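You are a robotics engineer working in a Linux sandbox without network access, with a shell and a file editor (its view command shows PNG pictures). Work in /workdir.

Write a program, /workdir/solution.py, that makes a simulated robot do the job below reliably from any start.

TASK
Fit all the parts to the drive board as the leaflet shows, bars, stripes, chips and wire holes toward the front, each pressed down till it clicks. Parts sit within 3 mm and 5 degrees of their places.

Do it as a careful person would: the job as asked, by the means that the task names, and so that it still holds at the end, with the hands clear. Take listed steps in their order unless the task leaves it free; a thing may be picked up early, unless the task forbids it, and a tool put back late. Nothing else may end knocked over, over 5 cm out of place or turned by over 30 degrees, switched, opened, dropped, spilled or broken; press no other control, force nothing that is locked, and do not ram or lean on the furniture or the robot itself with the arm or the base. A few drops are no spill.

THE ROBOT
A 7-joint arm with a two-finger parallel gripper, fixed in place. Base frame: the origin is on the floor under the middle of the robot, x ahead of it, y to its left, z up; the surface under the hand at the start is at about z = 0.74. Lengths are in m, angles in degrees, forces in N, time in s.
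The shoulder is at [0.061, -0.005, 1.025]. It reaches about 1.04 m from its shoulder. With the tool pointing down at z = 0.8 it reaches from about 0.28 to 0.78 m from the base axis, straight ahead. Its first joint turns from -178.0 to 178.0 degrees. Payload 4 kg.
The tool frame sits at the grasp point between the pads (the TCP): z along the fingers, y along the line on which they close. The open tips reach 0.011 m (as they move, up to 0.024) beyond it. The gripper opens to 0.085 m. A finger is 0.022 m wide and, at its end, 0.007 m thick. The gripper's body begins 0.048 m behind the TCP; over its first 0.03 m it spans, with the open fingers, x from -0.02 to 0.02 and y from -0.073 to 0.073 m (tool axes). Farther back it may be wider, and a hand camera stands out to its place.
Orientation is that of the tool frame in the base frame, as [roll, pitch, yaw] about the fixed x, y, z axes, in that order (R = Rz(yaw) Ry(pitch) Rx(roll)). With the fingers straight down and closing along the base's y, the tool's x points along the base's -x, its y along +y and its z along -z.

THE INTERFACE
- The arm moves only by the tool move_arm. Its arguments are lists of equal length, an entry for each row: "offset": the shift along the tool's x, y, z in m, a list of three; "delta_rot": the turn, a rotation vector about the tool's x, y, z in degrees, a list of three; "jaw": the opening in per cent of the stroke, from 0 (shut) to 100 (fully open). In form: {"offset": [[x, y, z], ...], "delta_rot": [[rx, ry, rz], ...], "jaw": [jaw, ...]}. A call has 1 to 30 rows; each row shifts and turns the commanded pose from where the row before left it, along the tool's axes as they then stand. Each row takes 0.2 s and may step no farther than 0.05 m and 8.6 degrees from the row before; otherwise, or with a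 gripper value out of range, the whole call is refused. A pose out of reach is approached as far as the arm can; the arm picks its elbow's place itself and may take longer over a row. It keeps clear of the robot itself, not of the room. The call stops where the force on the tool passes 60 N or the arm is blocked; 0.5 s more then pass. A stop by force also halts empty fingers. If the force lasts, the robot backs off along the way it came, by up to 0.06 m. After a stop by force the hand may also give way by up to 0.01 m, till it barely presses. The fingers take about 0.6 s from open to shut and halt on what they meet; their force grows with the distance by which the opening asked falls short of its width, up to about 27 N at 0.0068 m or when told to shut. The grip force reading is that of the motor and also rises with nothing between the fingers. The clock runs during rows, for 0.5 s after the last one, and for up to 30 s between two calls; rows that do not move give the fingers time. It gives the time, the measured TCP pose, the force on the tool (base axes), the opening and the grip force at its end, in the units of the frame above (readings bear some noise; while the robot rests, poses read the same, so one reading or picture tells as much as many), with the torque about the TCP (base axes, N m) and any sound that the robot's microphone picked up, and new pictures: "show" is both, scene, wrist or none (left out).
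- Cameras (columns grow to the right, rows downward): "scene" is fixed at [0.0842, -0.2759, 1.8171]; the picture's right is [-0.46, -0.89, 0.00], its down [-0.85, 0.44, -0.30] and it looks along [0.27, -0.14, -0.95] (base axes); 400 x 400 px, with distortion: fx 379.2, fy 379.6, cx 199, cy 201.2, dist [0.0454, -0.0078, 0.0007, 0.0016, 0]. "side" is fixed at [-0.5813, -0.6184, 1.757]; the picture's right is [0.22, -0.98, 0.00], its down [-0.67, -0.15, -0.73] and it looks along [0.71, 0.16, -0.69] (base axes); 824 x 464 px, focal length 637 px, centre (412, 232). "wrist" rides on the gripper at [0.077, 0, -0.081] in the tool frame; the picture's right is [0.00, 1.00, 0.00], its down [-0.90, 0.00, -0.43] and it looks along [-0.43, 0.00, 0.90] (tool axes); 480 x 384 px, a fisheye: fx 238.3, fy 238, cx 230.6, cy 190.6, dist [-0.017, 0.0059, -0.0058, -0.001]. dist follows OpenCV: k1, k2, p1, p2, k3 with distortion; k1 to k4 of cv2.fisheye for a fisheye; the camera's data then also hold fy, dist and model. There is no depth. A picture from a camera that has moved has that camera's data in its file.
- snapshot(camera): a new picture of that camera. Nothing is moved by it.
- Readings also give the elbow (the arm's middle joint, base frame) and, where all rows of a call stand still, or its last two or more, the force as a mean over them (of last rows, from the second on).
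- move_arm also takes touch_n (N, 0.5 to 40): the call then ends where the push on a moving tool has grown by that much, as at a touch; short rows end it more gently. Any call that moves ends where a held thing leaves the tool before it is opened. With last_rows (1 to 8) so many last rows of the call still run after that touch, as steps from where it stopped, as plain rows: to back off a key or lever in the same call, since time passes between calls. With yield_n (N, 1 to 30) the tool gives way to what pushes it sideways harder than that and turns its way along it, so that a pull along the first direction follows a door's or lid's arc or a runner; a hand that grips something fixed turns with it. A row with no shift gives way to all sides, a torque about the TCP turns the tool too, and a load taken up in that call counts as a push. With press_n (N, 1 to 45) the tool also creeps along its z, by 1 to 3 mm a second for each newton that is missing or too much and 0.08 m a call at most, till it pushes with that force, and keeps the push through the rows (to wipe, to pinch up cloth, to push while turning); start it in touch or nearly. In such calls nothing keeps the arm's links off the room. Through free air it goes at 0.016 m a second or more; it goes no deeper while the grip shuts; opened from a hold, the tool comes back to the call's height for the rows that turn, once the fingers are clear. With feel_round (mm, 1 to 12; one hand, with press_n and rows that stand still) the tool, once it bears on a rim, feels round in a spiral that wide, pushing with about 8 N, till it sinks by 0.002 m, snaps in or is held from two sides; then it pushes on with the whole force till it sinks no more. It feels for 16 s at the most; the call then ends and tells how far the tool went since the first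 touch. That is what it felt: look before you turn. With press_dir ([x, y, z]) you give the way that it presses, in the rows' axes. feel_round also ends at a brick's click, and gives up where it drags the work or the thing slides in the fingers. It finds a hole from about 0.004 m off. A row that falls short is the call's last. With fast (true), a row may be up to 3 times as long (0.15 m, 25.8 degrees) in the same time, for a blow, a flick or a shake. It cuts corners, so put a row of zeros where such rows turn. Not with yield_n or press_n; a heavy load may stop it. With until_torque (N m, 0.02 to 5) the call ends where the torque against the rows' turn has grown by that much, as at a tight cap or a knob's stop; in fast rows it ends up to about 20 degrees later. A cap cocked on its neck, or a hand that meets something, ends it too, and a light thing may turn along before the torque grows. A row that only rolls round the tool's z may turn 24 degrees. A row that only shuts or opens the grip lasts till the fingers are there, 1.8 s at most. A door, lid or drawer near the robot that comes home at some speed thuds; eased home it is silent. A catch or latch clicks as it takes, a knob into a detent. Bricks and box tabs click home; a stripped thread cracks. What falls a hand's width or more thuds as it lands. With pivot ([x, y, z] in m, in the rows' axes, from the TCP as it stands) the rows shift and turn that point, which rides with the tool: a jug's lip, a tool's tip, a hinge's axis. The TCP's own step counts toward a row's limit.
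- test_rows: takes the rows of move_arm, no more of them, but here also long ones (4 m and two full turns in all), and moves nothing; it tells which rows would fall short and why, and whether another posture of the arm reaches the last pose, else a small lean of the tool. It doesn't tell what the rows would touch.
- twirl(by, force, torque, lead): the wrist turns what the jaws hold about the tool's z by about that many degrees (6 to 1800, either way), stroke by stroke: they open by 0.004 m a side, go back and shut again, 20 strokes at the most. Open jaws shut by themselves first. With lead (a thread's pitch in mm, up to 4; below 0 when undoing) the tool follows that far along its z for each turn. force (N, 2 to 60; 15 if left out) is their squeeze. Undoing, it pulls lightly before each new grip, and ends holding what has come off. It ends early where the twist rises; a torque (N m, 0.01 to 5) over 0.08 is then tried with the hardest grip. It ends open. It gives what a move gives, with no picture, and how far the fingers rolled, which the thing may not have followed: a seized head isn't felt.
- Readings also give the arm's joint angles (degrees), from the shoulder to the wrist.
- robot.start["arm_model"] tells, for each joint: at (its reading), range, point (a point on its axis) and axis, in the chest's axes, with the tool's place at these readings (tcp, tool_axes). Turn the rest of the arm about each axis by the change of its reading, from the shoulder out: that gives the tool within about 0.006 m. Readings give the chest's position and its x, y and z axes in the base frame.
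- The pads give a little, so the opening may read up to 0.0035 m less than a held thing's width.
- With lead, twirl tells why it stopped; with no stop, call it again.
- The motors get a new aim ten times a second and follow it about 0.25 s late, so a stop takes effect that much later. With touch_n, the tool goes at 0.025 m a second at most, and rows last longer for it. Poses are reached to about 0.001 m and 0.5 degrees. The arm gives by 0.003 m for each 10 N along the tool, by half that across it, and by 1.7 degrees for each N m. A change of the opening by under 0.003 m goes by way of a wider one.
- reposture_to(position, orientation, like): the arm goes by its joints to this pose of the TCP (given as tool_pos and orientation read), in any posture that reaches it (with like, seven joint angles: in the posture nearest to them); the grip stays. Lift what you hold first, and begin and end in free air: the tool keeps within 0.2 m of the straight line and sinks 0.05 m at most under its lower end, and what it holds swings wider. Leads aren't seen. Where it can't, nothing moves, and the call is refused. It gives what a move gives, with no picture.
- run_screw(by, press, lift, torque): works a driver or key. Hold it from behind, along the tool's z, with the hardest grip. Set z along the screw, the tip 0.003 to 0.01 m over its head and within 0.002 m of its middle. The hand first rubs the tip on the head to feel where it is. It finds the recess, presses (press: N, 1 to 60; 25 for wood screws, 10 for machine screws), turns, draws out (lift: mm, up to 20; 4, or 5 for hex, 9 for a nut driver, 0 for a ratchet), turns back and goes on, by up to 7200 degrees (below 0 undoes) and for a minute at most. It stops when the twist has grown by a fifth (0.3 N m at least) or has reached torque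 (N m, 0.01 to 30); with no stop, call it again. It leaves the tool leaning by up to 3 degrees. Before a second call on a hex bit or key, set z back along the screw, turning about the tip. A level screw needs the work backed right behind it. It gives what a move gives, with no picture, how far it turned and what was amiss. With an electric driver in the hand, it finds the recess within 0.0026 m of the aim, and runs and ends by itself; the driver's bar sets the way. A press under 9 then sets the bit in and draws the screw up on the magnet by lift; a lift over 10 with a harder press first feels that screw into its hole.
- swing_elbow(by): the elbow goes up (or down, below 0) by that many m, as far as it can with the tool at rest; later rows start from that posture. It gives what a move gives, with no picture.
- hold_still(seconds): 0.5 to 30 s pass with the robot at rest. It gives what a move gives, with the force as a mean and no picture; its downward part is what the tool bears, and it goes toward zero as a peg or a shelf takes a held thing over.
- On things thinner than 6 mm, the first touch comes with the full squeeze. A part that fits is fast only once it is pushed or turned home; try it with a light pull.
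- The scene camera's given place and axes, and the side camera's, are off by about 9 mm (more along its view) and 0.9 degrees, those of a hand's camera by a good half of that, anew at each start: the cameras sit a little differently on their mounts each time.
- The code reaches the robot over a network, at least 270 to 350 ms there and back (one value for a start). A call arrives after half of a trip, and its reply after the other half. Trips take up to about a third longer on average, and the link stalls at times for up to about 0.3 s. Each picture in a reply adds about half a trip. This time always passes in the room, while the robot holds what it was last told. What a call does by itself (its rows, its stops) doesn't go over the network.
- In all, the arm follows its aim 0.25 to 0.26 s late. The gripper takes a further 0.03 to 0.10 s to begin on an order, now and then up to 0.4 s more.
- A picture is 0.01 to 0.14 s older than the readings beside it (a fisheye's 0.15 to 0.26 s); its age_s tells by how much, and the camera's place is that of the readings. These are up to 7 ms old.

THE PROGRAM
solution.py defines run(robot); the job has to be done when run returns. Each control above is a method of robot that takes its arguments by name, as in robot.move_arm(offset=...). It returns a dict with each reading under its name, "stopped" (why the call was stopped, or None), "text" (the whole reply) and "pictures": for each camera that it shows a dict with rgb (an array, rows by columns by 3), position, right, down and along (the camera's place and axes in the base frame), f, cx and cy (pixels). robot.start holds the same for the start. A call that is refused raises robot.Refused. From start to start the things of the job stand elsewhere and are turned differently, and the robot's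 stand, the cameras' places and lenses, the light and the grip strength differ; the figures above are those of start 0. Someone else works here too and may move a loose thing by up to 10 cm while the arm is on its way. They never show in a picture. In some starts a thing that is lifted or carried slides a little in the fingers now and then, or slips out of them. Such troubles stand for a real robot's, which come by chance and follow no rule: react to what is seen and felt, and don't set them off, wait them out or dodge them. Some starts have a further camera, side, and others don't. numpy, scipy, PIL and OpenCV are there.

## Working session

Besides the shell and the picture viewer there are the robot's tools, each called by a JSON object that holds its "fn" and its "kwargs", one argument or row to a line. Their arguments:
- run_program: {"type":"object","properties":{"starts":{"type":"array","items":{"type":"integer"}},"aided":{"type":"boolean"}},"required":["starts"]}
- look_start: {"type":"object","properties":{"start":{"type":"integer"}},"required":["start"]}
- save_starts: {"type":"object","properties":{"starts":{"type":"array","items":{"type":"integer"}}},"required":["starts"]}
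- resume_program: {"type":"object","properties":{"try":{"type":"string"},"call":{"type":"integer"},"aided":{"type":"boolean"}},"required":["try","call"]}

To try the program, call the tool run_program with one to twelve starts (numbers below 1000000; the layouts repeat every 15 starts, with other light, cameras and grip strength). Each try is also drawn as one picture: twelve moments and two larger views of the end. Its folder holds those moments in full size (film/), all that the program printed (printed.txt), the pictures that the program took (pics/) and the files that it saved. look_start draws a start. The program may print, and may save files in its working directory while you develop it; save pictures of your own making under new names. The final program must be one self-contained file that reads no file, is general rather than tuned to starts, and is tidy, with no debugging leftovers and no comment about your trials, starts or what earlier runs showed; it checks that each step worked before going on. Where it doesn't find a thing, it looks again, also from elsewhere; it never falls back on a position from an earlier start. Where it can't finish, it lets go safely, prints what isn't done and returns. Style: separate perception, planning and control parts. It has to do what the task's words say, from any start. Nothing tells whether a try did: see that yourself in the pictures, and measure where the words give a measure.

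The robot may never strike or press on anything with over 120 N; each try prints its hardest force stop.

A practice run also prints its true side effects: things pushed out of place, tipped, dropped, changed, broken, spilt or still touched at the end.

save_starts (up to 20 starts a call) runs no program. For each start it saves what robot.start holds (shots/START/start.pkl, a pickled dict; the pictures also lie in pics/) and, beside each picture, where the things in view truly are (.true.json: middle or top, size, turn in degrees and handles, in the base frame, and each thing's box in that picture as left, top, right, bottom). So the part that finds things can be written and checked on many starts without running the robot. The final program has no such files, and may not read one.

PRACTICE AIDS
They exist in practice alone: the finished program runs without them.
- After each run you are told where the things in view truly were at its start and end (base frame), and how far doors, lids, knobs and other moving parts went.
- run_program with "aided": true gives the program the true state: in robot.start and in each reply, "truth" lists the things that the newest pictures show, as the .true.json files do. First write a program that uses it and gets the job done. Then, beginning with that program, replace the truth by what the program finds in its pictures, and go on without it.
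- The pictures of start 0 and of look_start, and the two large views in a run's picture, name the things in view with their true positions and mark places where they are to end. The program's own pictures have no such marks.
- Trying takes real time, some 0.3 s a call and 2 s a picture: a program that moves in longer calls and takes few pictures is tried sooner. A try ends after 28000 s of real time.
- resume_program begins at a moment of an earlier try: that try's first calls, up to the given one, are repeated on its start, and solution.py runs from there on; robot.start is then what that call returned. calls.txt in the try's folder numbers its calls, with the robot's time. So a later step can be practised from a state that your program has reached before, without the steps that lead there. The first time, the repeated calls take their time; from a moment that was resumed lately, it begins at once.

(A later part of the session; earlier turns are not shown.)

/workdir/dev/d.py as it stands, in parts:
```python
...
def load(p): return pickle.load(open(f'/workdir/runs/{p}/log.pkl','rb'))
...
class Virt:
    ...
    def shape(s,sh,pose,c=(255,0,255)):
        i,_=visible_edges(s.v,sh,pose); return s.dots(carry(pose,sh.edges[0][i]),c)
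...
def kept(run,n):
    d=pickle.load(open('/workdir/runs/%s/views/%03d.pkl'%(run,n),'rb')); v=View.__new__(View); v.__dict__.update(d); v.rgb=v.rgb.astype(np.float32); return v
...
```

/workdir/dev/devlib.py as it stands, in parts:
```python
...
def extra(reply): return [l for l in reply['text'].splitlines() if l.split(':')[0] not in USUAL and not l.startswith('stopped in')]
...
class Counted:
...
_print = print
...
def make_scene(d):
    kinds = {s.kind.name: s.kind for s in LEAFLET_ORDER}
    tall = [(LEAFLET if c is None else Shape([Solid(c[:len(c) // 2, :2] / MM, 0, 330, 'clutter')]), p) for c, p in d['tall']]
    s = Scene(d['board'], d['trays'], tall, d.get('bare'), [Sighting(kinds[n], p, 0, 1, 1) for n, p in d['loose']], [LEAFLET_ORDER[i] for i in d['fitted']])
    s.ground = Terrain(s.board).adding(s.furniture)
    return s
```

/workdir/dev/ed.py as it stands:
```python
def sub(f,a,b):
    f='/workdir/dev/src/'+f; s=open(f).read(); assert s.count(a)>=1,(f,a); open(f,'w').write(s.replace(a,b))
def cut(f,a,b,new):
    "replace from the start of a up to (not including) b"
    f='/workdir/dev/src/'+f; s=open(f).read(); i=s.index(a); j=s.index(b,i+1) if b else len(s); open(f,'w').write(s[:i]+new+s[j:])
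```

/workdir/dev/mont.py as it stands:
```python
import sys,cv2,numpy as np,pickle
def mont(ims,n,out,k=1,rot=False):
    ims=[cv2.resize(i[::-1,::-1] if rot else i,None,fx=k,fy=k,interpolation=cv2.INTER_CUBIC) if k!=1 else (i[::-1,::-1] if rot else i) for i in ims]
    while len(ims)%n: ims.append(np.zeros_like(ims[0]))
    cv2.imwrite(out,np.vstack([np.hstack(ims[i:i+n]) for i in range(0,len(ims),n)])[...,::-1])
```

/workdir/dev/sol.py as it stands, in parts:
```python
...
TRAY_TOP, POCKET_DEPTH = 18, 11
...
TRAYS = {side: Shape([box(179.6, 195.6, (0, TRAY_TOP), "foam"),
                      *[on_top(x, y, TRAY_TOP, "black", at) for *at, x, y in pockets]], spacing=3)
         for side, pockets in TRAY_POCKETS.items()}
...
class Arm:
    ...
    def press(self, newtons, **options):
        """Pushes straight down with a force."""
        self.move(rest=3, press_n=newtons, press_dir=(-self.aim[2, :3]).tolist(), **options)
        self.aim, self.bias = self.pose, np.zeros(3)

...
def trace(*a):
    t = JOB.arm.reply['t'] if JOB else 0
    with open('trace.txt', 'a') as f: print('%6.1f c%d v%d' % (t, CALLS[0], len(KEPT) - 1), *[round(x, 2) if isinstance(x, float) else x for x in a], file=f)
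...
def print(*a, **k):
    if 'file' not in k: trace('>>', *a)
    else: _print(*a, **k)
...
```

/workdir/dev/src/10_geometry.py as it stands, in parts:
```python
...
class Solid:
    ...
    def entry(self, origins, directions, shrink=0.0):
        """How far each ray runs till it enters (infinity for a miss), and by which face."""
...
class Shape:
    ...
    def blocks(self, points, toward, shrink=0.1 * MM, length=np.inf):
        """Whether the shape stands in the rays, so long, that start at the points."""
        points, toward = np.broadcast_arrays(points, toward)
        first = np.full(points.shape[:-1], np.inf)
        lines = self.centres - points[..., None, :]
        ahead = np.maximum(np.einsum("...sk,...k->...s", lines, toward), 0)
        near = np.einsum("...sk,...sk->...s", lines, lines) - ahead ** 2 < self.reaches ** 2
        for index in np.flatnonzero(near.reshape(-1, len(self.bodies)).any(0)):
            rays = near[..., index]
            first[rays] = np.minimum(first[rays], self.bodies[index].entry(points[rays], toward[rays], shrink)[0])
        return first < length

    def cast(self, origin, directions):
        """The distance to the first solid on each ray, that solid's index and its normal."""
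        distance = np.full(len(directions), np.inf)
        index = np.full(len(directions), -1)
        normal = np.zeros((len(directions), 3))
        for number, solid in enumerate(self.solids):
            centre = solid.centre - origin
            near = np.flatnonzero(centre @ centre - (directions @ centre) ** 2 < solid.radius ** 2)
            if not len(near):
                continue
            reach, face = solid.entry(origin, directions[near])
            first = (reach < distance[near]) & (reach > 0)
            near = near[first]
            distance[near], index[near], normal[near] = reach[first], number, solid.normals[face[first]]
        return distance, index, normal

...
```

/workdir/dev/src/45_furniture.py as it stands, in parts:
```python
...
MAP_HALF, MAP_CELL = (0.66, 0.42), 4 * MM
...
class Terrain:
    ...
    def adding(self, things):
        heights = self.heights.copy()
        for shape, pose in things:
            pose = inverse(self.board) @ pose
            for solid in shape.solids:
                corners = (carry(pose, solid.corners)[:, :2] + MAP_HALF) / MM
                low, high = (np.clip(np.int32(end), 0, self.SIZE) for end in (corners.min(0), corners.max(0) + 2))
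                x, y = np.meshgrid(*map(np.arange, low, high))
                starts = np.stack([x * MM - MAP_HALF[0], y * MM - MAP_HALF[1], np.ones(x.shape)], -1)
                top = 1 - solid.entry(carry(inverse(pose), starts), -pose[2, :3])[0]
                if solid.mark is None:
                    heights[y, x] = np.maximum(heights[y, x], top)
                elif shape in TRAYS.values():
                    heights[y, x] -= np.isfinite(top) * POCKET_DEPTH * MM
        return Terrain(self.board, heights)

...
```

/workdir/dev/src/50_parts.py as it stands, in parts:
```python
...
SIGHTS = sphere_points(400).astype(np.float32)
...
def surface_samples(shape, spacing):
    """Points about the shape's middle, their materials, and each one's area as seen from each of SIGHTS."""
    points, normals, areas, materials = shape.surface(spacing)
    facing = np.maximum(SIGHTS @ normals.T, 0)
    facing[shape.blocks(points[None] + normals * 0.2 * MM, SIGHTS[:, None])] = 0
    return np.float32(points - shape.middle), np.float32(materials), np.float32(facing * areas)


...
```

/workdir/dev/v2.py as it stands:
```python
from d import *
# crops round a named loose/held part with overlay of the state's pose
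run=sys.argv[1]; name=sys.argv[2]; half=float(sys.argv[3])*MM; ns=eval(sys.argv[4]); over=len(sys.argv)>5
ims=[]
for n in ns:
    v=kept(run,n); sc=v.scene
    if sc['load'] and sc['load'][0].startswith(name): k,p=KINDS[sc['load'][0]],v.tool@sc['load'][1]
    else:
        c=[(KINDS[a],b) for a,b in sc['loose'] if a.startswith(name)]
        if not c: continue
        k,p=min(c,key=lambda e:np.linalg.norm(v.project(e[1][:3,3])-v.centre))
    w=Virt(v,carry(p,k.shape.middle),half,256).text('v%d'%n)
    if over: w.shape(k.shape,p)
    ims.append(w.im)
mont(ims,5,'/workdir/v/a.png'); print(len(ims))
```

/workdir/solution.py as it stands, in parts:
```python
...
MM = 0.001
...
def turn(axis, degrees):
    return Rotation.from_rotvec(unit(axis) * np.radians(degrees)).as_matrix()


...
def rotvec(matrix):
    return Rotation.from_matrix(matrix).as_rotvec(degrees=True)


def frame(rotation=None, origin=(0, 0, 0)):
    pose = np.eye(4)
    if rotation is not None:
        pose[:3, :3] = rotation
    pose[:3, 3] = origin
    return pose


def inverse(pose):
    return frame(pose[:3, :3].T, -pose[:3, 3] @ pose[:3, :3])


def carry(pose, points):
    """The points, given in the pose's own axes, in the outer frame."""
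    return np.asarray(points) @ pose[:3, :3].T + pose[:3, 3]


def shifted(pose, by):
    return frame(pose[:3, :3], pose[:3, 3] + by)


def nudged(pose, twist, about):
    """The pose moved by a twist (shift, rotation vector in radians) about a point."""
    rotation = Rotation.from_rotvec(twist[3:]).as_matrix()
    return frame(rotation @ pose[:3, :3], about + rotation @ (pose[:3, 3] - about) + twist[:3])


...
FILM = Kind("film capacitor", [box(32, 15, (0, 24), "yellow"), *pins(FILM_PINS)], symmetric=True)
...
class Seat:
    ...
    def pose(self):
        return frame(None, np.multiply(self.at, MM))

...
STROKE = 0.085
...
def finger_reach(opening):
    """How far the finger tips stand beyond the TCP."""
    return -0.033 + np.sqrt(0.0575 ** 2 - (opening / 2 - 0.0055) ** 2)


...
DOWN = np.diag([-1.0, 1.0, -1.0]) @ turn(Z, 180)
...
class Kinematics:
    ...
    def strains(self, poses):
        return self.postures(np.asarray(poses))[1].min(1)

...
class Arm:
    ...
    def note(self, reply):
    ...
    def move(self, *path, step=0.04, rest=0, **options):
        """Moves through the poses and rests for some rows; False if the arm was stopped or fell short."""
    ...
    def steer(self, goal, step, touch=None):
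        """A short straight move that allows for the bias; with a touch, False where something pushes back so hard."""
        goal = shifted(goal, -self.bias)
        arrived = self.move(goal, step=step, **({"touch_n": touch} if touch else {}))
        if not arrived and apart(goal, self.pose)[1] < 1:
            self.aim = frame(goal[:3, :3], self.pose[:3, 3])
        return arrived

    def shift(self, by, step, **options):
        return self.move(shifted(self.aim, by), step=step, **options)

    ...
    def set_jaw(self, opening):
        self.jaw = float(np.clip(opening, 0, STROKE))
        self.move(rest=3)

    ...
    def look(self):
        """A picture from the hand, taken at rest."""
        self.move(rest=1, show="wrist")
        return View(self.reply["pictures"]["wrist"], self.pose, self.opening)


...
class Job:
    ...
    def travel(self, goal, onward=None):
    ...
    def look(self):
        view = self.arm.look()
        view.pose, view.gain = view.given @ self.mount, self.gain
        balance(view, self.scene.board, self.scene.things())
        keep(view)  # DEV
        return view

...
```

View /workdir/v/a.png

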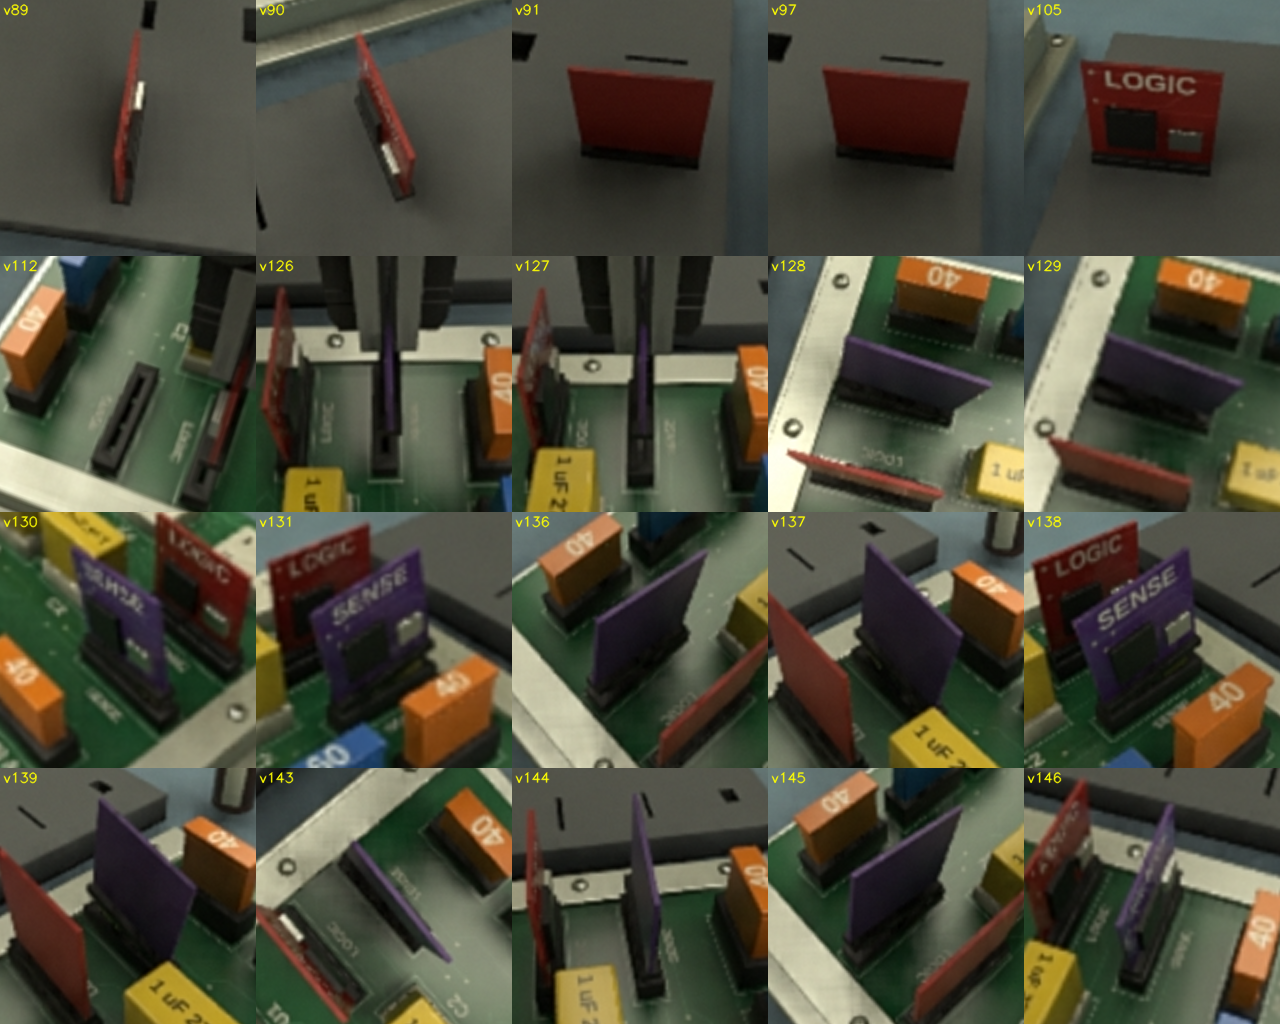

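```bash
cd /workdir/dev; cat > s2.py <<'E'
import re,sys,glob,numpy as np
np.set_printoptions(suppress=True,precision=1,linewidth=200)
def vecs(s): return [np.array(x.split(),float) for x in re.findall(r'\[([-\d. e+]+)\]',s)]
for f in sorted(sum([glob.glob('/workdir/runs/%s/trace.txt'%a) for a in sys.argv[1:]],[])):
    print('#',f.split('/')[-2])
    for l in open(f):
        m=re.match(r'\s*([\d.]+) c(\d+) v(-?\d+) (.*)',l)
        if not m: continue
        t,v,r=float(m[1]),m[3],m[4]
        if r.startswith('plan'): plan=re.sub(r' gaps.*','',r[5:]).replace(' lean','').replace('capacitor','').replace('connector','')
        elif r.startswith('held'): held=r[5:]
        elif r.startswith('down'): down=vecs(r)[0]; t0=t
        elif r.startswith('pressed') and not r.startswith('pressed more'):
            h=vecs(held); print('v%s %-24s %s %5.1f %5.1f r%5.1f | z%4.1f | %s %s %.0fs'%(v,plan[:24],held[:4],h[0][0],h[0][1],h[1][1],down[2],' '.join('%4.1f'%x for x in vecs(r)[0]),'snap' if 'snap' in r else 'NO',t-t0))
E
python3 s2.py 014_start8 014_start9 014_start11 014_start0
```

```text
# 014_start0
v19 film  x w32 -30>60       0.76  -1.2   1.1 r  1.1 | z 4.3 | -0.7  0.6 -0.7 snap 3s
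v221 red fuse x w28 60>-30    0.76  -0.1   0.3 r -5.0 | z24.6 |  1.4  2.1 10.0 NO 4s
v222 red fuse x w28 60>-30    0.79  -1.6   0.2 r -6.7 | z13.9 |  3.5 -0.4  8.5 NO 4s
v223 red fuse x w28 60>-30    0.64   0.0   0.1 r -0.8 | z13.9 |  3.9 -2.7 -0.7 snap 17s
v228 blue fuse x w28 45>-45   0.86  -1.3   0.1 r  0.9 | z33.0 | -1.4 -0.6 20.2 NO 9s
v229 blue fuse x w28 45>-45   0.66  -0.9   0.2 r  0.4 | z19.8 |  2.6 -0.2  9.8 NO 5s
v230 blue fuse x w28 45>-45   0.71  -0.8   0.0 r  1.7 | z 9.1 | -8.7 -1.3 -2.5 NO 18s
v243 blue fuse x w28 22>-30   0.75  -1.4   0.5 r -0.2 | z 6.7 |  1.2 -1.5 -1.1 snap 11s
v259 orange fuse x w28 45>-45 0.79  -1.0  -0.3 r  1.3 | z 8.1 |  0.2  0.4 -0.9 snap 12s
v263 3-way  x w25 16>15       0.60  -0.7   0.5 r  2.0 | z 7.4 | -0.1  1.1  0.8 snap 4s
v268 2-way  y w15 -7>-8       0.63   0.1   1.1 r  0.6 | z 6.6 | -0.2 -0.1  0.5 snap 4s
v276 4-way  y w15 -0>0        0.47  -0.5   0.6 r -1.5 | z 6.7 |  0.1 -0.6 -0.4 snap 4s
v280 relay y w22 -0>-0        0.57  -0.4  -0.7 r  4.5 | z 6.1 | -0.3  0.2  0.9 snap 3s
v287 relay x w22 -22>-23      0.56  -2.1   0.5 r  4.4 | z 9.5 |  1.8 -1.8  2.5 NO 10s
v791 purple card x w40 7>8    0.68  -0.3   0.8 r -0.3 | z 6.1 | -0.8  0.1  0.6 snap 7s
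v1025 power module x w36 0>-0  0.78  -0.9   0.9 r  0.7 | z 7.1 | -0.3 -0.4  1.2 snap 9s
v1033 round  y w25 0>0         0.57  -0.5   1.4 r  0.3 | z 5.3 | -0.2  0.8 -0.0 snap 4s
v1048 round  y w25 -0>-0       0.60  -0.6  -0.2 r -0.3 | z 5.6 | -0.0 -1.2  0.6 snap 5s
v1052 transformer x w42 16>15  0.62   0.1   0.7 r -1.3 | z 8.1 |  1.1 -1.0  2.7 snap 5s
# 014_start11
v23 film  x w32 53>-38       0.61  -1.5  -0.5 r  1.7 | z 6.6 | -0.6 -1.1 -0.4 snap 5s
v40 film  x w32 -45>45       0.74  -2.5  -1.3 r -6.8 | z 7.7 | -0.6  1.2  0.3 snap 10s
v47 red fuse x w28 58>-30    0.86  -0.6  -0.8 r -2.2 | z 6.6 | -0.6  1.4  0.3 snap 10s
v55 blue fuse x w28 56>-30   0.81  -0.5  -0.9 r -3.1 | z 6.7 |  0.2  0.2 -0.5 snap 11s
v69 orange fuse x w28 43>-45 0.75  -1.7   1.6 r -0.6 | z 7.5 |  0.2  0.2 -0.4 snap 7s
v78 3-way  y w15 0>0         0.57  -0.4   0.7 r  0.6 | z 6.3 |  0.3  0.2  0.4 snap 8s
v82 2-way  y w15 -6>-8       0.68   1.4   0.3 r  3.4 | z 6.8 | -0.5 -1.0 -0.2 snap 8s
v86 4-way  y w15 0>0         0.53  -0.0   0.7 r -0.2 | z 5.9 |  0.5  0.8 -0.5 snap 4s
v93 relay x w22 0>-0         0.64  -1.1   0.3 r  0.7 | z 9.3 |  0.5 -1.2  1.5 snap 3s
v97 relay y w22 0>0          0.51  -1.4   0.2 r -2.2 | z 6.8 |  0.7  0.6  1.3 snap 3s
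v104 relay y w22 23>23        0.56  -0.7   0.6 r  6.8 | z 7.6 | -0.2 -0.5  0.6 snap 6s
v113 red card y w2 0>0        0.64  -0.3   0.6 r  0.5 | z 6.9 | -0.4 -1.0  0.9 snap 4s
v118 purple card y w2 0>-0    0.59  -0.4  -0.5 r  0.5 | z 6.0 | -0.6 -0.2  0.5 snap 3s
v125 ring inductor y w11 7>8  0.54  -1.3   0.2 r -0.8 | z 6.5 |  0.2 -0.0  0.9 snap 3s
v129 power module y w24 -0>-0 0.71  -0.5   0.1 r  0.3 | z 5.4 | -0.1 -0.7  0.3 snap 4s
v137 round  x w25 0>-0        0.59  -1.3  -0.5 r -0.7 | z 6.9 |  1.6 -1.8  1.2 NO 15s
v189 round  x w25 -0>-0       0.55  -1.1  -0.8 r -2.0 | z 8.1 | -2.9  1.3  3.3 NO 18s
v190 round  x w25 -0>-0       0.61  -0.0   0.1 r  0.9 | z 6.0 | -1.9 -0.6  3.9 NO 17s
v191 round  x w25 -0>-0       0.59  -0.2  -0.2 r  1.6 | z 7.4 |  1.0 -2.0  0.9 snap 14s
v198 transformer x w42 0>-0   0.73  -1.7  -0.6 r  1.4 | z10.4 |  0.8 -0.7  2.8 snap 4s
# 014_start8
v18 film  x w32 -30>60       0.71  -0.5   1.4 r  1.3 | z 4.3 | -0.4  0.0 -0.6 snap 3s
v26 film  x w32 -45>45       0.81   2.4   1.0 r  7.9 | z 6.4 |  0.7 -1.7 -0.8 snap 11s
v34 red fuse x w28 60>-30    0.81  -0.9   0.7 r -1.9 | z 6.6 | -0.7 -0.2 -0.8 snap 12s
v45 blue fuse x w28 60>-30   0.84  -1.2   0.4 r -2.8 | z10.9 | -0.8  0.1 -0.7 snap 6s
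v57 orange fuse x w28 60>-30 0.83  -0.4   1.7 r -2.4 | z11.1 | -0.1 -0.9 -0.5 snap 3s
v62 3-way  y w15 -7>-8       0.63  -1.1   1.3 r -1.3 | z 9.8 |  1.7  0.8  2.6 snap 4s
v66 2-way  y w15 -8>-8       0.54  -0.3  -0.9 r  0.8 | z 6.1 |  0.2  0.7  0.4 snap 10s
v70 4-way  y w15 -0>-0       0.51  -0.9   1.3 r -0.1 | z 7.9 |  0.9  0.8  1.9 snap 8s
v77 relay y w22 -0>0         0.68  -1.1  -0.8 r -2.1 | z 6.5 |  1.1  0.5  1.3 snap 7s
v84 relay y w22 -0>-0        0.55   0.1   1.2 r  0.4 | z 6.3 |  0.4 -0.0  1.0 snap 4s
v88 relay y w22 -0>-0        0.47  -1.4   0.9 r  0.9 | z 5.9 | -0.1  1.4  0.0 snap 3s
v112 red card y w2 -0>0       0.70  -1.0  -0.5 r  7.3 | z 6.3 | -1.9  0.6  2.2 NO 17s
v126 purple card y w2 -0>-0   0.71  -0.0   0.7 r 14.7 | z 5.4 |  1.6  0.7  4.0 NO 18s
v127 purple card y w2 -0>-0   0.62   0.1   0.4 r  0.8 | z 4.2 |  1.1 -0.5  2.8 NO 18s
v195 purple card y w2 8>0     0.65  -0.1  -0.7 r  0.3 | z 6.1 |  0.4 -0.1  0.8 snap 3s
v201 ring inductor y w11 -0>0 0.59   0.2  -0.0 r  0.5 | z 5.7 |  0.8  1.2  0.1 snap 4s
v205 power module y w24 0>0   0.80   0.5  -0.6 r  0.2 | z 5.3 |  0.7  0.2 -0.4 snap 3s
v212 heat sink x w40 -0>0     0.71  -0.8   0.8 r -0.7 | z 1.6 |  0.6 -0.7  0.9 snap 2s
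v219 round  x w25 0>-0        0.54  -0.6   1.0 r  6.5 | z 7.0 |  4.4  0.4  1.1 NO 8s
v231 round  x w25 -0>-0       0.74  -1.9   1.1 r  9.1 | z 6.8 | -1.8  0.4 -0.3 snap 5s
v264 round  y w25 -0>0        0.62  -0.3  -0.4 r -0.1 | z 5.8 |  0.4  0.3 -0.1 snap 4s
v271 transformer y w37 15>15  0.75  -1.4   1.1 r -0.4 | z 7.9 |  1.3  1.4  2.7 snap 11s
# 014_start9
v19 film  x w32 45>-45       0.65   0.0  -0.5 r  9.2 | z 5.2 | -1.1 -1.7 -1.0 snap 3s
v23 film  x w32 -45>45       0.75  -2.5  -1.0 r -6.1 | z 7.6 | -4.9  0.5  0.4 snap 8s
v30 red fuse x w28 -45>45    0.60   0.0  -1.2 r -0.8 | z 7.1 | -0.2  0.0 -2.0 snap 4s
v38 blue fuse x w28 60>-30   0.75  -0.1  -0.8 r -2.3 | z 7.3 |  1.9 -0.3 -0.2 snap 3s
v46 orange fuse x w28 60>-30 0.79   0.0  -0.9 r -3.0 | z 7.1 |  2.0 -1.0 -0.6 snap 8s
v50 3-way  y w15 -7>-8       0.59  -1.1   0.6 r  1.4 | z 6.8 | -0.2  1.1  0.9 snap 4s
v57 2-way  y w15 60>-30      0.53  -1.0   0.1 r  0.3 | z 7.2 | -0.0 -0.9  0.7 snap 6s
v62 4-way  y w15 0>-0        0.63  -0.3  -0.1 r -0.7 | z 7.6 | -0.0  0.5  1.5 snap 5s
v66 relay x w22 -0>-0        0.61  -0.0   0.6 r -0.9 | z 6.5 | -0.8 -1.0  0.5 snap 3s
v70 relay y w22 -25>-23      0.59   0.1   0.1 r  0.7 | z 7.0 |  0.2 -1.0  0.1 snap 5s
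v82 relay x w22 53>-38       0.63   0.3   1.6 r  2.3 | z 6.1 | -0.1  0.4  0.3 snap 4s
v87 red card y w2 0>0        0.60  -0.3   0.0 r -0.1 | z 6.0 |  0.2 -0.4  0.8 snap 3s
v91 purple card y w2 -0>-0   0.71  -0.5   0.1 r  6.7 | z 5.1 |  0.3  1.6  1.6 NO 18s
v95 ring inductor y w11 -0>- 0.58   0.9  -0.0 r -1.1 | z 5.3 |  0.4 -0.2 -0.2 snap 4s
v103 power module y w24 0>-0  0.71   0.8   0.1 r  0.6 | z 6.4 |  0.1 -1.1 -0.6 snap 5s
v135 heat sink x w40 2>23     0.49   1.4  -0.6 r -0.4 | z 7.7 | -1.8 -1.2  0.2 snap 6s
v145 round  x w25 -49>23      0.56  -0.2  -0.8 r -1.1 | z 6.7 | -1.0 -1.9  1.5 snap 8s
v153 round  y w25 0>-0        0.58  -0.5   0.1 r -0.2 | z 6.4 | -2.2 -1.0  6.2 NO 8s
v154 round  y w25 0>-0        0.58  -0.0   0.4 r  0.1 | z 6.3 | -2.1 -0.6  5.9 NO 8s
v155 round  y w25 0>-0        0.66  -0.1  -0.3 r  0.2 | z 6.4 | -2.8 -1.5  5.8 NO 9s
v159 round  y w25 -0>0        0.59  -0.8   0.1 r -0.5 | z 5.7 | -0.7 -0.0  0.9 snap 11s
v163 transformer y w37 7>8    0.62   0.5   0.1 r -0.9 | z 7.2 |  0.4  0.3  1.5 snap 4s
```

```bash
cd /workdir/dev; grep -h -B4 -A3 "slid too far" ../runs/014_start[89]/trace.txt | cut -c1-150; python3 v2.py 014_start8 '' 32 '[41,45,53,57,26,126,219,231,112,34]' o 2>&1 | tail -3; cp ../v/a.png ../v/b.png; python3 v2.py 014_start9 '' 32 '[99,103,19,23,91]' o;  python3 -c "
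import cv2,numpy as np
cv2.imwrite('/workdir/v/a.png',np.vstack([cv2.imread('/workdir/v/b.png'),cv2.imread('/workdir/v/a.png')]))"
```

```text
 542.1 c282 v40 closed 27.8 28.0 [-0.1  0.1  0.5] 27.5
 543.5 c283 v40 lifted 27.8 [-0.6  0.3  0.8] []
 551.2 c287 v41 held 0.72 [-5.8 -0.2 -0. ][ 0.   7.9 -0. ]
 551.2 c287 v41 board seen [-0.   0.4  0.3][ 0.1 -0.   0.1]
 551.2 c287 v41 >> Setback: the blue fuse has slid too far in the fingers.
 564.0 c293 v41 put True [ 0.6 -0.3 -0.4] [0.4 0.1 0.8]
 570.2 c297 v41 unwind [ -4.4  54.9  23.8  84.5 131.4 -78.1 -26.1] every row is in reach
 601.6 c305 v42 see blue fuse 1 at [-366. -265.    4.] tilt 90 flat col 0.80 edge 0.61 top 1974 front inf moved [  0.    2.5 -11.9][  34.  -122.8 -126
--
 741.8 c381 v52 closed 29.0 28.0 [-0. -0. -0.] 27.7
 743.2 c382 v52 lifted 29.0 [ 0.7  0.3 -1.1] []
 751.3 c386 v53 held 0.76 [-6.3 -1.6  0.1][-0.   8.2 -0.1]
 751.3 c386 v53 board seen [0.  0.7 0.1][ 0.2 -0.1  0.1]
 751.3 c386 v53 >> Setback: the orange fuse has slid too far in the fingers.
 764.2 c392 v53 put True [-0.4  0.7 -0.4] [0.6 0.  0.5]
 770.4 c396 v53 unwind [-24.   54.1 -11.5  83.2 156.2 -65.6 -45. ] every row is in reach
 793.3 c404 v54 see orange fuse 1 at [-369. -271.    4.] tilt 90 flat col 0.74 edge 0.64 top 1926 front inf moved [ -1.1   7.9 -12. ][-86.8 -23.6  -0.
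--
1352.3 c710 v98 closed 23.9 24.0 [-0.1  0.  -0.1] 23.5
1354.0 c711 v98 lifted 23.9 [ 0.6 -0.2  0.1] ['stops so far: 1']
1362.3 c715 v99 held 0.86 [-3.4 -0.1 -0.2][-0.  -8.7 -0.1]
1362.3 c715 v99 board seen [-0.8  0.6 -0.1][ 0.   0.  -0.1]
1362.3 c715 v99 >> Setback: the power module has slid too far in the fingers.
1378.8 c722 v99 put True [ 0.3 -0.3  2.2] [-0.6 -1.1  1.1]
1393.1 c731 v100 see power module 1 at [-319. -244.   18.] tilt 162 col 0.73 edge 0.53 top 852 front 98 moved [-4.4  3.7  2.8][-152.9   86.1  -26.8]
1399.0 c735 v101 see power module 2 at [-318. -242.   12.] tilt 0 flat col 0.75 edge 0.85 top 4946 front 1652 moved [ 2.  -1.5 -5.1][153.6 -85.2  27.1
10
5
```

View /workdir/v/a.png

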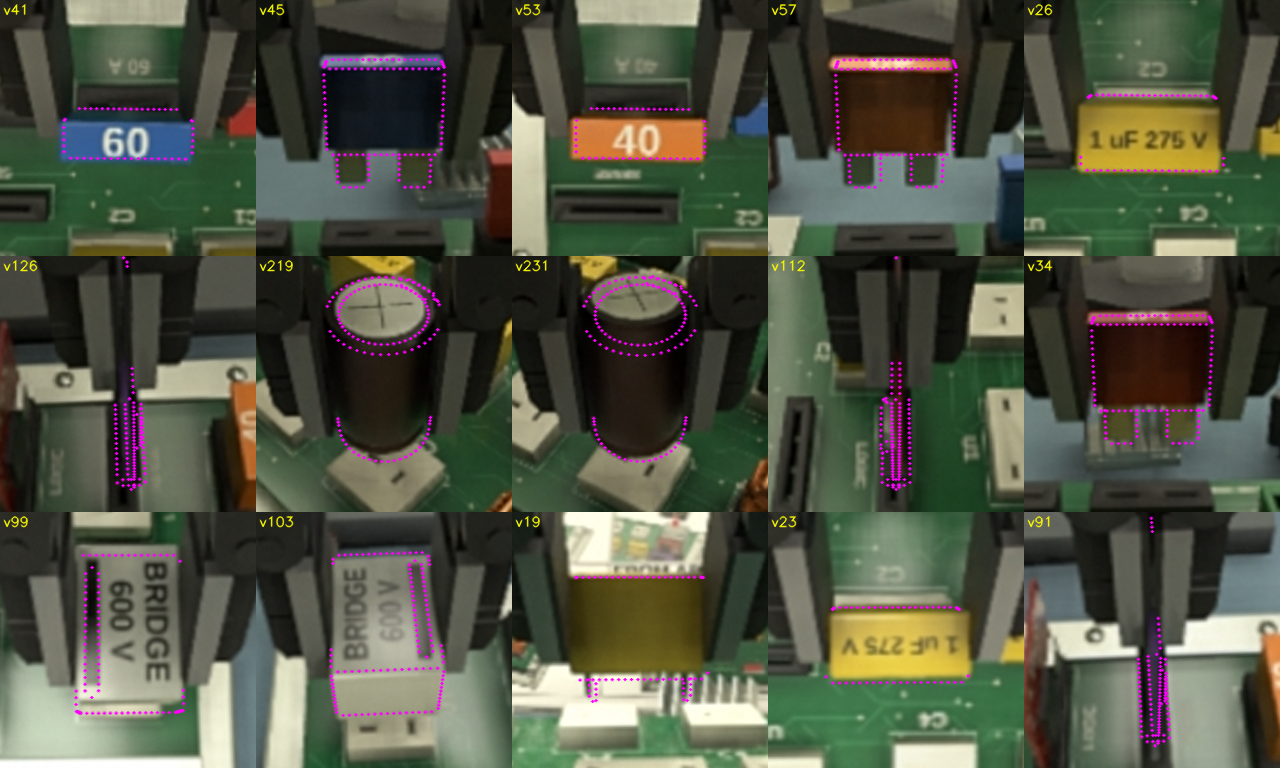

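```bash
cd /workdir/dev; cat mk.sh build.sh ed.py; cat >> devlib.py <<'E'
def resumed(robot, run, state, view=None):
    global JOB
    S = pickle.load(open('/workdir/runs/%s/state%02d.pkl' % (run, state), 'rb'))
    c = Counted(robot); now = dict(robot.start); c.start = dict(S['start'])
    JOB = job = Job(c)
    job.arm.note(now); job.arm.aim = job.arm.pose; job.arm.jaw = min(job.arm.opening, STROKE)
    if view is not None: S.update(pickle.load(open('/workdir/runs/%s/views/%03d.pkl' % (run, view), 'rb'))['scene'])
    job.scene, job.mount, job.camera, job.gain = make_scene(S), S['mount'], S['camera'], S['gain']
    return job
E
cat > x5.py <<'E'

def run(robot):
    job = resumed(robot, '014_start0', 1, 24); arm = job.arm
    part = [p for p in job.scene.loose if p.kind is FILM][0]
    part.pose = part.pose @ frame(turn(X, 180), (0, 0, 0.024))
    tray = job.scene.trays['right']
    if carry(inverse(tray) @ part.pose, (0.012, 0, 0))[1] < carry(inverse(tray) @ part.pose, (-0.012, 0, 0))[1]: part.pose = part.pose @ frame(turn(Z, 180))
    P = part.pose   # +x end has the stuck pin
    tools = [P @ frame(turn(Z, a) @ DOWN, (0, 0, 0.003 + finger_reach(0.015))) for a in (0, 180)]
    tool = tools[int(np.argmin(job.kinematics.strains(tools)))]
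    arm.set_jaw(0.028); job.travel(shifted(tool, 0.04 * Z), tool)
    for h in (0.02, 0.008, 0): arm.steer(shifted(tool, h * Z), 0.004, touch=3)
    arm.set_jaw(0)
    base = arm.pose
    def log(tag):
        arm.move(rest=3)
        _print(tag, 'd', (arm.pose[:3, 3] - base[:3, 3]) @ P[:3, :3] / MM, 'rot', rotvec(arm.pose[:3, :3] @ base[:3, :3].T) @ P[:3, :3], 'F', arm.force @ P[:3, :3],
               'T', np.array(arm.reply['wrist_torque']) @ P[:3, :3] * 100, 'w %.1f' % (arm.opening / MM), extra(arm.reply))
    log('closed'); home = arm.aim
    for k in range(4): arm.shift(0.0015 * Z, 0.002); log('up')
    arm.note(job.robot.hold_still(seconds=10)); log('held'); job.look()
    arm.move(home, step=0.003); log('down')
    for a in (4, 8, 12, 16, 20, 24, 28):
        arm.move(nudged(home, np.r_[0, 0, 0, P[:3, 1] * -np.radians(a)], carry(P, (-0.012, 0, 0))), step=0.003); log('pry %d' % a)
    job.look()
    for k in range(4): arm.shift(0.002 * Z, 0.002); log('up')
    job.look()
E
sh mk.sh x5.py 2>&1 || (cd ..; sh dev/mk.sh dev/x5.py); tail -3 ../solution.py; sed -n '119,123p' ../runs/014_start0/calls.txt
```

```text
#!/bin/sh
cd /workdir; sh dev/build.sh; cat dev/sol.py "$@" > solution.py
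#!/bin/sh
cd /workdir; cat dev/src/*.py dev/devlib.py > dev/sol.py.$$; mv dev/sol.py.$$ dev/sol.py
def sub(f,a,b):
    f='/workdir/dev/src/'+f; s=open(f).read(); assert s.count(a)>=1,(f,a); open(f,'w').write(s.replace(a,b))
def cut(f,a,b,new):
    "replace from the start of a up to (not including) b"
    f='/workdir/dev/src/'+f; s=open(f).read(); i=s.index(a); j=s.index(b,i+1) if b else len(s); open(f,'w').write(s[:i]+new+s[j:])
cat: x5.py: No such file or directory
    job.look()
    for k in range(4): arm.shift(0.002 * Z, 0.002); log('up')
    job.look()
119 240.7 s move_arm
120 241.8 s move_arm
121 242.8 s move_arm
122 247.7 s move_arm
123 248.1 s test_rows
```

{"fn": "resume_program", "kwargs": {
  "try": "014_start0",
  "call": 121
}}

```text
start 0: the program ran to its end; ended at 316 s after 46 calls; force stops 0; side effects: drive film0 is still touched; picture: runs/015_start0/film.png
truly, at the start (base frame, m): film capacitor middle [0.183, -0.572, 0.766], turned -72.0 degrees; film capacitor middle [0.365, -0.319, 0.747], turned -63.0 degrees; red fuse middle [0.03, -0.562, 0.744], turned -8.0 degrees; blue fuse middle [0.465, -0.193, 0.744], turned 56.0 degrees; orange fuse middle [0.285, -0.762, 0.744], turned 136.0 degrees; three-way connector middle [0.372, -0.748, 0.752], turned -157.0 degrees; two-way connector middle [0.077, -0.417, 0.752], turned -108.0 degrees; four-way connector middle [0.351, -0.381, 0.76], turned -135.0 degrees; cube relay middle [0.713, -0.093, 0.756], turned 113.0 degrees; cube relay middle [0.268, -0.54, 0.751], turned -34.0 degrees; cube relay middle [0.786, -0.26, 0.756], turned 73.0 degrees; red card middle [0.283, -0.623, 0.774], turned -135.0 degrees; purple card middle [0.638, -0.243, 0.774], turned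 -135.0 degrees; ring inductor middle [0.321, -0.373, 0.759], turned 50.0 degrees; power module middle [0.718, -0.159, 0.753], turned -44.0 degrees; round capacitor middle [0.552, -0.104, 0.764], turned 15.0 degrees
truly, at the end (base frame, m): film capacitor middle [0.182, -0.567, 0.776], turned -73.0 degrees; film capacitor middle [0.41, -0.45, 0.783], turned 45.0 degrees; red fuse middle [0.03, -0.562, 0.744], turned -8.0 degrees; blue fuse middle [0.465, -0.193, 0.744], turned 56.0 degrees; orange fuse middle [0.285, -0.762, 0.744], turned 136.0 degrees; three-way connector middle [0.372, -0.748, 0.752], turned -157.0 degrees; two-way connector middle [0.077, -0.417, 0.752], turned -108.0 degrees; four-way connector middle [0.351, -0.381, 0.76], turned -135.0 degrees; cube relay middle [0.713, -0.093, 0.756], turned 113.0 degrees; cube relay middle [0.27, -0.539, 0.751], turned -36.0 degrees; cube relay middle [0.786, -0.26, 0.756], turned 73.0 degrees; red card middle [0.281, -0.619, 0.778], turned -136.0 degrees; purple card middle [0.638, -0.243, 0.774], turned -135.0 degrees; ring inductor middle [0.321, -0.373, 0.759], turned 50.0 degrees; power module middle [0.718, -0.159, 0.753], turned -44.0 degrees; round capacitor middle [0.552, -0.104, 0.764], turned 15.0 degrees
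-0.1  0.3  1.5] rot [-0.   0.3  0. ] F [ 0.2  0.6 -4.5] T [-0.4 12.6 12. ] w 15.3 ["joints allow a turn about the tool's z of: [220.0, -200.0]"]
up d [ 0.3 -0.2  2.1] rot [-0.   0.4 -0.1] F [-1.5  0.6 -4.2] T [-2.5 22.7  8. ] w 15.3 ["joints allow a turn about the tool's z of: [220.0, -200.0]"]
up d [ 0.7 -0.2  3.9] rot [-0.1  0.5 -0.1] F [-1.   0.5 -4.9] T [-9.9 26.  11. ] w 15.3 ["joints allow a turn about the tool's z of: [220.0, -200.0]"]
held d [ 0.8 -0.1  4. ] rot [-0.1  0.4 -0.1] F [-0.7  0.3 -4.1] T [-10.7  19.9  10. ] w 15.3 ["joints allow a turn about the tool's z of: [220.0, -200.0]"]
down d [ 0.6 -0.5  0.8] rot [ 0.2  0.1 -0. ] F [-3.7  0.7  0.3] T [ 4.6  4.9 10. ] w 15.3 ["joints allow a turn about the tool's z of: [220.0, -200.0]"]
pry 4 d [-0.9  0.1  0.4] rot [-0.3 -3.3 -0.2] F [ 0.4  2.5 -1.2] T [-7.4 27.3 14. ] w 15.3 ["joints allow a turn about the tool's z of: [220.0, -210.0]"]
pry 8 d [-3.9 -1.9  0.3] rot [-0.3 -7.6 -0.4] F [-0.2 -0.5 -2.5] T [-22.7  28.8   6. ] w 15.3 ["joints allow a turn about the tool's z of: [230.0, -210.0]"]
pry 12 d [-5.4 -1.   0.5] rot [ -0.3 -11.6  -0.2] F [ 1.9 -0.2 -2.5] T [-17.2  26.1   8. ] w 15.3 ["joints allow a turn about the tool's z of: [230.0, -220.0]"]
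pry 16 d [-7.6 -0.9  0.2] rot [ -0.5 -15.4   0. ] F [ 2.1  0.2 -2.5] T [-19.8  27.9   8. ] w 15.3 ["joints allow a turn about the tool's z of: [230.0, -220.0]"]
pry 20 d [-9.8 -0.4  0.2] rot [ -0.4 -19.5  -0.3] F [-0.3 -0.6 -4.5] T [-17.2  36.5   7. ] w 15.3 ["joints allow a turn about the tool's z of: [240.0, -230.0]"]
pry 24 d [-11.2  -0.4   1.5] rot [  0.1 -23.8  -0.1] F [ 0.4  0.1 -4. ] T [-2.4  5.9 10. ] w 15.3 ["joints allow a turn about the tool's z of: [250.0, -240.0]"]
pry 28 d [-13.5  -0.8   0.6] rot [  0.  -27.5  -0.2] F [-0.6  0.3 -5.1] T [-10.5  34.5  14. ] w 15.3 ["joints allow a turn about the tool's z of: [350.0, -340.0]"]
up d [-13.3  -0.9   2.8] rot [  0.  -27.5  -0.2] F [-0.   0.5 -5.3] T [-15.8  30.9   6. ] w 15.3 ["joints allow a turn about the tool's z of: [350.0, -340.0]"]
up d [-14.3   0.1   5.5] rot [  0.2 -27.9  -0.2] F [ 0.2  0.3 -3.9] T [0.8 6.  7. ] w 15.3 ["joints allow a turn about the tool's z of: [350.0, -250.0]"]
up d [-14.2   0.    7.1] rot [  0.3 -28.1  -0.2] F [ 1.2  0.9 -4. ] T [ 4.8 -1.4 15. ] w 14.9 ["joints allow a turn about the tool's z of: [260.0, -250.0]"]
up d [-14.   0.   9.] rot [  0.2 -27.9  -0.2] F [ 0.5  0.3 -3.9] T [-4.8 11.9  9. ] w 14.9 ["joints allow a turn about the tool's z of: [260.0, -250.0]"]
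```

```bash
cd /workdir/dev; head -3 ../runs/015_start0/printed.txt | cut -c1-120; python3 - <<'E'
from d import *
ims=[]
for n in range(3):
    v=kept('015_start0',n); ims.append(Virt(v,carry(v.tool,(0,0,0.015)),0.04,400).im)
mont(ims,3,'/workdir/v/a.png')
E
```

```text
closed d [ 0.1 -0.  -0. ] rot [ 0.1  0.1 -0. ] F [-0.2  1.1  0.4] T [ 3.4  4.2 10. ] w 15.3 ["joints allow a turn about 
up d [ 0.1 -0.   0.1] rot [ 0.1  0.1 -0.1] F [ 0.5  0.3 -2.6] T [3.4 1.  9. ] w 15.3 ["joints allow a turn about the too
up d [-0.1  0.3  1.5] rot [-0.   0.3  0. ] F [ 0.2  0.6 -4.5] T [-0.4 12.6 12. ] w 15.3 ["joints allow a turn about the 
```

View /workdir/v/a.png

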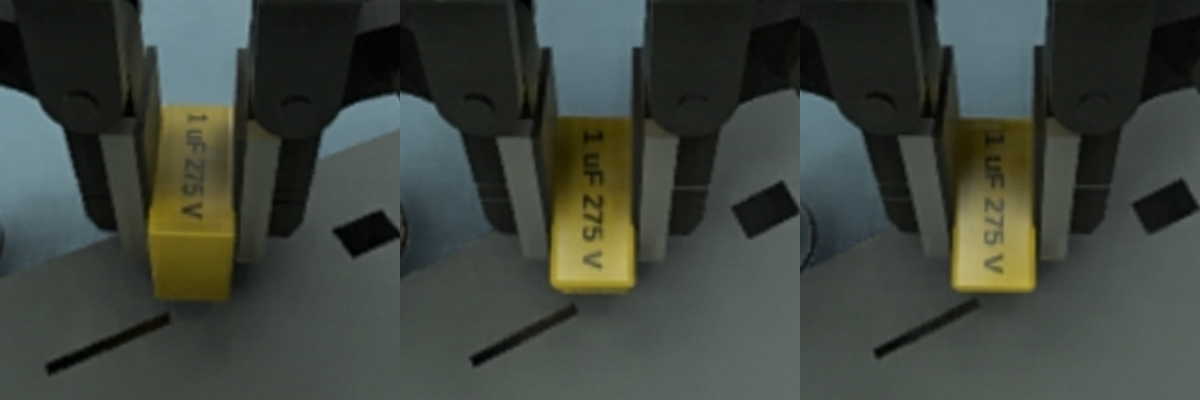

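```bash
cd /workdir; python3 - <<'E'
s=open('dev/x5.py').read()
i=s.index("    log('closed')")
s=s[:i]+'''    log('closed'); home = arm.aim
    for side in (1, -1):
        arm.press(8); log('press'); 
        for a in range(7):
            tip = carry(arm.aim, (0, side * np.sign(arm.aim[:3, 1] @ P[:3, 1]) * 0.015, finger_reach(0.015)))
            arm.move(nudged(arm.aim, np.r_[0, 0, 0, P[:3, 0] * -side * np.radians(4)], tip), step=0.003)
            arm.press(10); log('rock %d' % (4 * a + 4))
        job.look()
        for k in range(3): arm.shift(0.003 * Z, 0.002); log('up')
        if arm.force[2] > -2: break
        arm.move(home, step=0.003); log('down')
    job.look()
'''
s=s.replace("(0, 0, 0.003 + finger_reach(0.015))","(0, 0, 0.0003 + finger_reach(0.015))").replace(", extra(arm.reply))",")").replace("arm.set_jaw(0.028)","arm.set_jaw(0.022)")
open('dev/x5.py','w').write(s)
E
sh dev/mk.sh dev/x5.py
```

```text
(no output)
```

{"fn": "resume_program", "kwargs": {
  "try": "014_start0",
  "call": 121
}}

```text
start 0: the program ran to its end; ended at 301 s after 40 calls; force stops 0; side effects: drive film0 is still touched; picture: runs/016_start0/film.png
truly, at the start (base frame, m): film capacitor middle [0.183, -0.572, 0.766], turned -72.0 degrees; film capacitor middle [0.365, -0.319, 0.747], turned -63.0 degrees; red fuse middle [0.03, -0.562, 0.744], turned -8.0 degrees; blue fuse middle [0.465, -0.193, 0.744], turned 56.0 degrees; orange fuse middle [0.285, -0.762, 0.744], turned 136.0 degrees; three-way connector middle [0.372, -0.748, 0.752], turned -157.0 degrees; two-way connector middle [0.077, -0.417, 0.752], turned -108.0 degrees; four-way connector middle [0.351, -0.381, 0.76], turned -135.0 degrees; cube relay middle [0.713,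 -0.093, 0.756], turned 113.0 degrees; cube relay middle [0.268, -0.54, 0.751], turned -34.0 degrees; cube relay middle [0.786, -0.26, 0.756], turned 73.0 degrees; red card middle [0.283, -0.623, 0.774], turned -135.0 degrees; purple card middle [0.638, -0.243, 0.774], turned -135.0 degrees; ring inductor middle [0.321, -0.373, 0.759], turned 50.0 degrees; power module middle [0.718, -0.159, 0.753], turned -44.0 degrees; round capacitor middle [0.552, -0.104, 0.764], turned 15.0 degrees
truly, at the end (base frame, m): film capacitor middle [0.19, -0.573, 0.774], turned -71.0 degrees; film capacitor middle [0.41, -0.45, 0.783], turned 45.0 degrees; red fuse middle [0.03, -0.562, 0.744], turned -8.0 degrees; blue fuse middle [0.465, -0.193, 0.744], turned 56.0 degrees; orange fuse middle [0.285, -0.762, 0.744], turned 136.0 degrees; three-way connector middle [0.372, -0.748, 0.752], turned -157.0 degrees; two-way connector middle [0.077, -0.417, 0.752], turned -108.0 degrees; four-way connector middle [0.351, -0.381, 0.76], turned -135.0 degrees; cube relay middle [0.713, -0.093, 0.756], turned 113.0 degrees; cube relay middle [0.268, -0.54, 0.751], turned -34.0 degrees; cube relay middle [0.786, -0.26, 0.756], turned 73.0 degrees; red card middle [0.284, -0.624, 0.774], turned -135.0 degrees; purple card middle [0.638, -0.243, 0.774], turned -135.0 degrees; ring inductor middle [0.321, -0.373, 0.759], turned 50.0 degrees; power module middle [0.718, -0.159, 0.753], turned -44.0 degrees; round capacitor middle [0.552, -0.104, 0.764], turned 15.0 degrees
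closed d [0. 0. 0.] rot [ 0.1  0.  -0. ] F [0.  1.  1.8] T [ 1.5  1.6 10. ] w 15.3
press d [-0.   0.  -0.1] rot [ 0.  -0.1 -0. ] F [-2.5  0.9  8.9] T [-0.7  1.2  9. ] w 15.3
rock 4 d [-0.3  1.4 -0.2] rot [-3.6 -0.3 -0.2] F [-3.9  0.9 10.6] T [ 23.7 -11.3  11. ] w 15.3
rock 8 d [-0.1  3.1 -0.1] rot [-7.3 -0.2 -0.1] F [-4.2  0.4 10.6] T [ 44.9 -10.4   8. ] w 15.7
rock 12 d [0.1 4.5 0.3] rot [-11.3  -0.2  -0.2] F [-4.5 -0.4  9.4] T [ 34.4 -17.7 -13. ] w 15.1
rock 16 d [0.6 6.3 0.9] rot [-15.8  -0.   -0.6] F [-4.  -0.8  9.3] T [ 8.1 -7.7 -4. ] w 14.7
rock 20 d [1.2 7.2 2. ] rot [-20.3  -0.2  -0.5] F [-4.3 -0.5 10.9] T [-10.2  -9.5  -5. ] w 14.7
rock 24 d [2.  9.  2.4] rot [-24.3  -0.2  -0.4] F [-1.4 -1.   8.3] T [-11.2  -6.   -1. ] w 14.7
rock 28 d [ 2.3 11.1  1.4] rot [-28.3  -0.1  -0.1] F [-4.4 -0.3 10.6] T [-15.8  -0.5  -2. ] w 14.7
up d [ 2.2 11.1  1.4] rot [-28.4  -0.   -0.3] F [-2.  -0.   7.5] T [-1.7  4.7  2. ] w 14.7
up d [ 2.2 11.1  1.4] rot [-28.5   0.1  -0.3] F [-1.1 -1.7  3. ] T [-9.6  2.9 -3. ] w 14.7
up d [ 3.1 13.5  4.6] rot [-28.3  -0.1  -0.1] F [-0.1 -0.1 -0.1] T [2.2 0.4 1. ] w 14.7
```

```bash
cd /workdir
ls dev | tr '\n' ' '; cd dev; python3 - <<'E'
from ed import *
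cut('10_geometry.py','''        points, toward = np.broadcast_arrays(points, toward)
''','''    def cast(''','''        points, toward = np.broadcast_arrays(points, toward)
        first = np.full(points.shape[:-1], np.inf)
        along, square = np.sum(points * toward, -1), np.sum(points ** 2, -1)
        for solid in self.bodies:
            ahead = np.maximum(toward @ solid.centre - along, 0)
            rays = square - 2 * points @ solid.centre + solid.centre @ solid.centre - ahead ** 2 < (solid.radius + MM) ** 2
            if rays.any():
                first[rays] = np.minimum(first[rays], solid.entry(points[rays], toward[rays], shrink)[0])
        return first < length

''') if 0 else None
sub('50_parts.py','''    facing[shape.blocks(points[None] + normals * 0.2 * MM, SIGHTS[:, None])] = 0
''','''    for row, sight in zip(facing, SIGHTS):
        front = np.flatnonzero(row)
        row[front[shape.blocks(points[front] + normals[front] * 0.2 * MM, sight)]] = 0
''')
sub('45_furniture.py','''                x, y = np.meshgrid(*map(np.arange, low, high))
                starts = np.stack([x * MM - MAP_HALF[0], y * MM - MAP_HALF[1], np.ones(x.shape)], -1)
                top = 1 - solid.entry(carry(inverse(pose), starts), -pose[2, :3])[0]
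                if solid.mark is None:
                    heights[y, x] = np.maximum(heights[y, x], top)
                elif shape in TRAYS.values():
                    heights[y, x] -= np.isfinite(top) * POCKET_DEPTH * MM
''','''                for row in range(low[1], high[1], 100):
                    x, y = np.meshgrid(np.arange(low[0], high[0]), np.arange(row, min(row + 100, high[1])))
                    starts = np.stack([x * MM - MAP_HALF[0], y * MM - MAP_HALF[1], np.ones(x.shape)], -1)
                    top = 1 - solid.entry(carry(inverse(pose), starts), -pose[2, :3])[0]
                    if solid.mark is None:
                        heights[y, x] = np.maximum(heights[y, x], top)
                    elif shape in TRAYS.values():
                        heights[y, x] -= np.isfinite(top) * POCKET_DEPTH * MM
''')
E
python3 m1.py 2>&1 | head -8 | cut -c1-200
```

```text
a1.py ba0.py ba1.py ba2.py base.py build.sh camu.py crop.py d.py devlib.py ed.py ex1.py fitc.py gt.py h1.py h2.py m1.py m2.py m3.py m4.py m5.py m6.py meas.py mk.sh mont.py p1.py p2.py pl.py px.py q1.py q2.py q3.py q4.py q5.py s2.py sol.py src sumrun.py t1.py t2.py t3.py t4.py t5.py t6.py t7.py t8.py t9.py v1.py v2.py x1.py x2.py x3.py x4.py x5.py import 80.17578125
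  92.9 c61 v14 parts 19 of 19 sought ['film capacitor', 'film capacitor', 'red fuse', 'blue fuse']

views 114.55078125 114.85546875
scene 158.84765625 126.30078125 0.282931095
furn 291.56640625 167.7578125 3.079727917
spots 291.56640625 211.1328125 1.2009716650000004
find 19 398.484375 299.1328125 64.528211612
```

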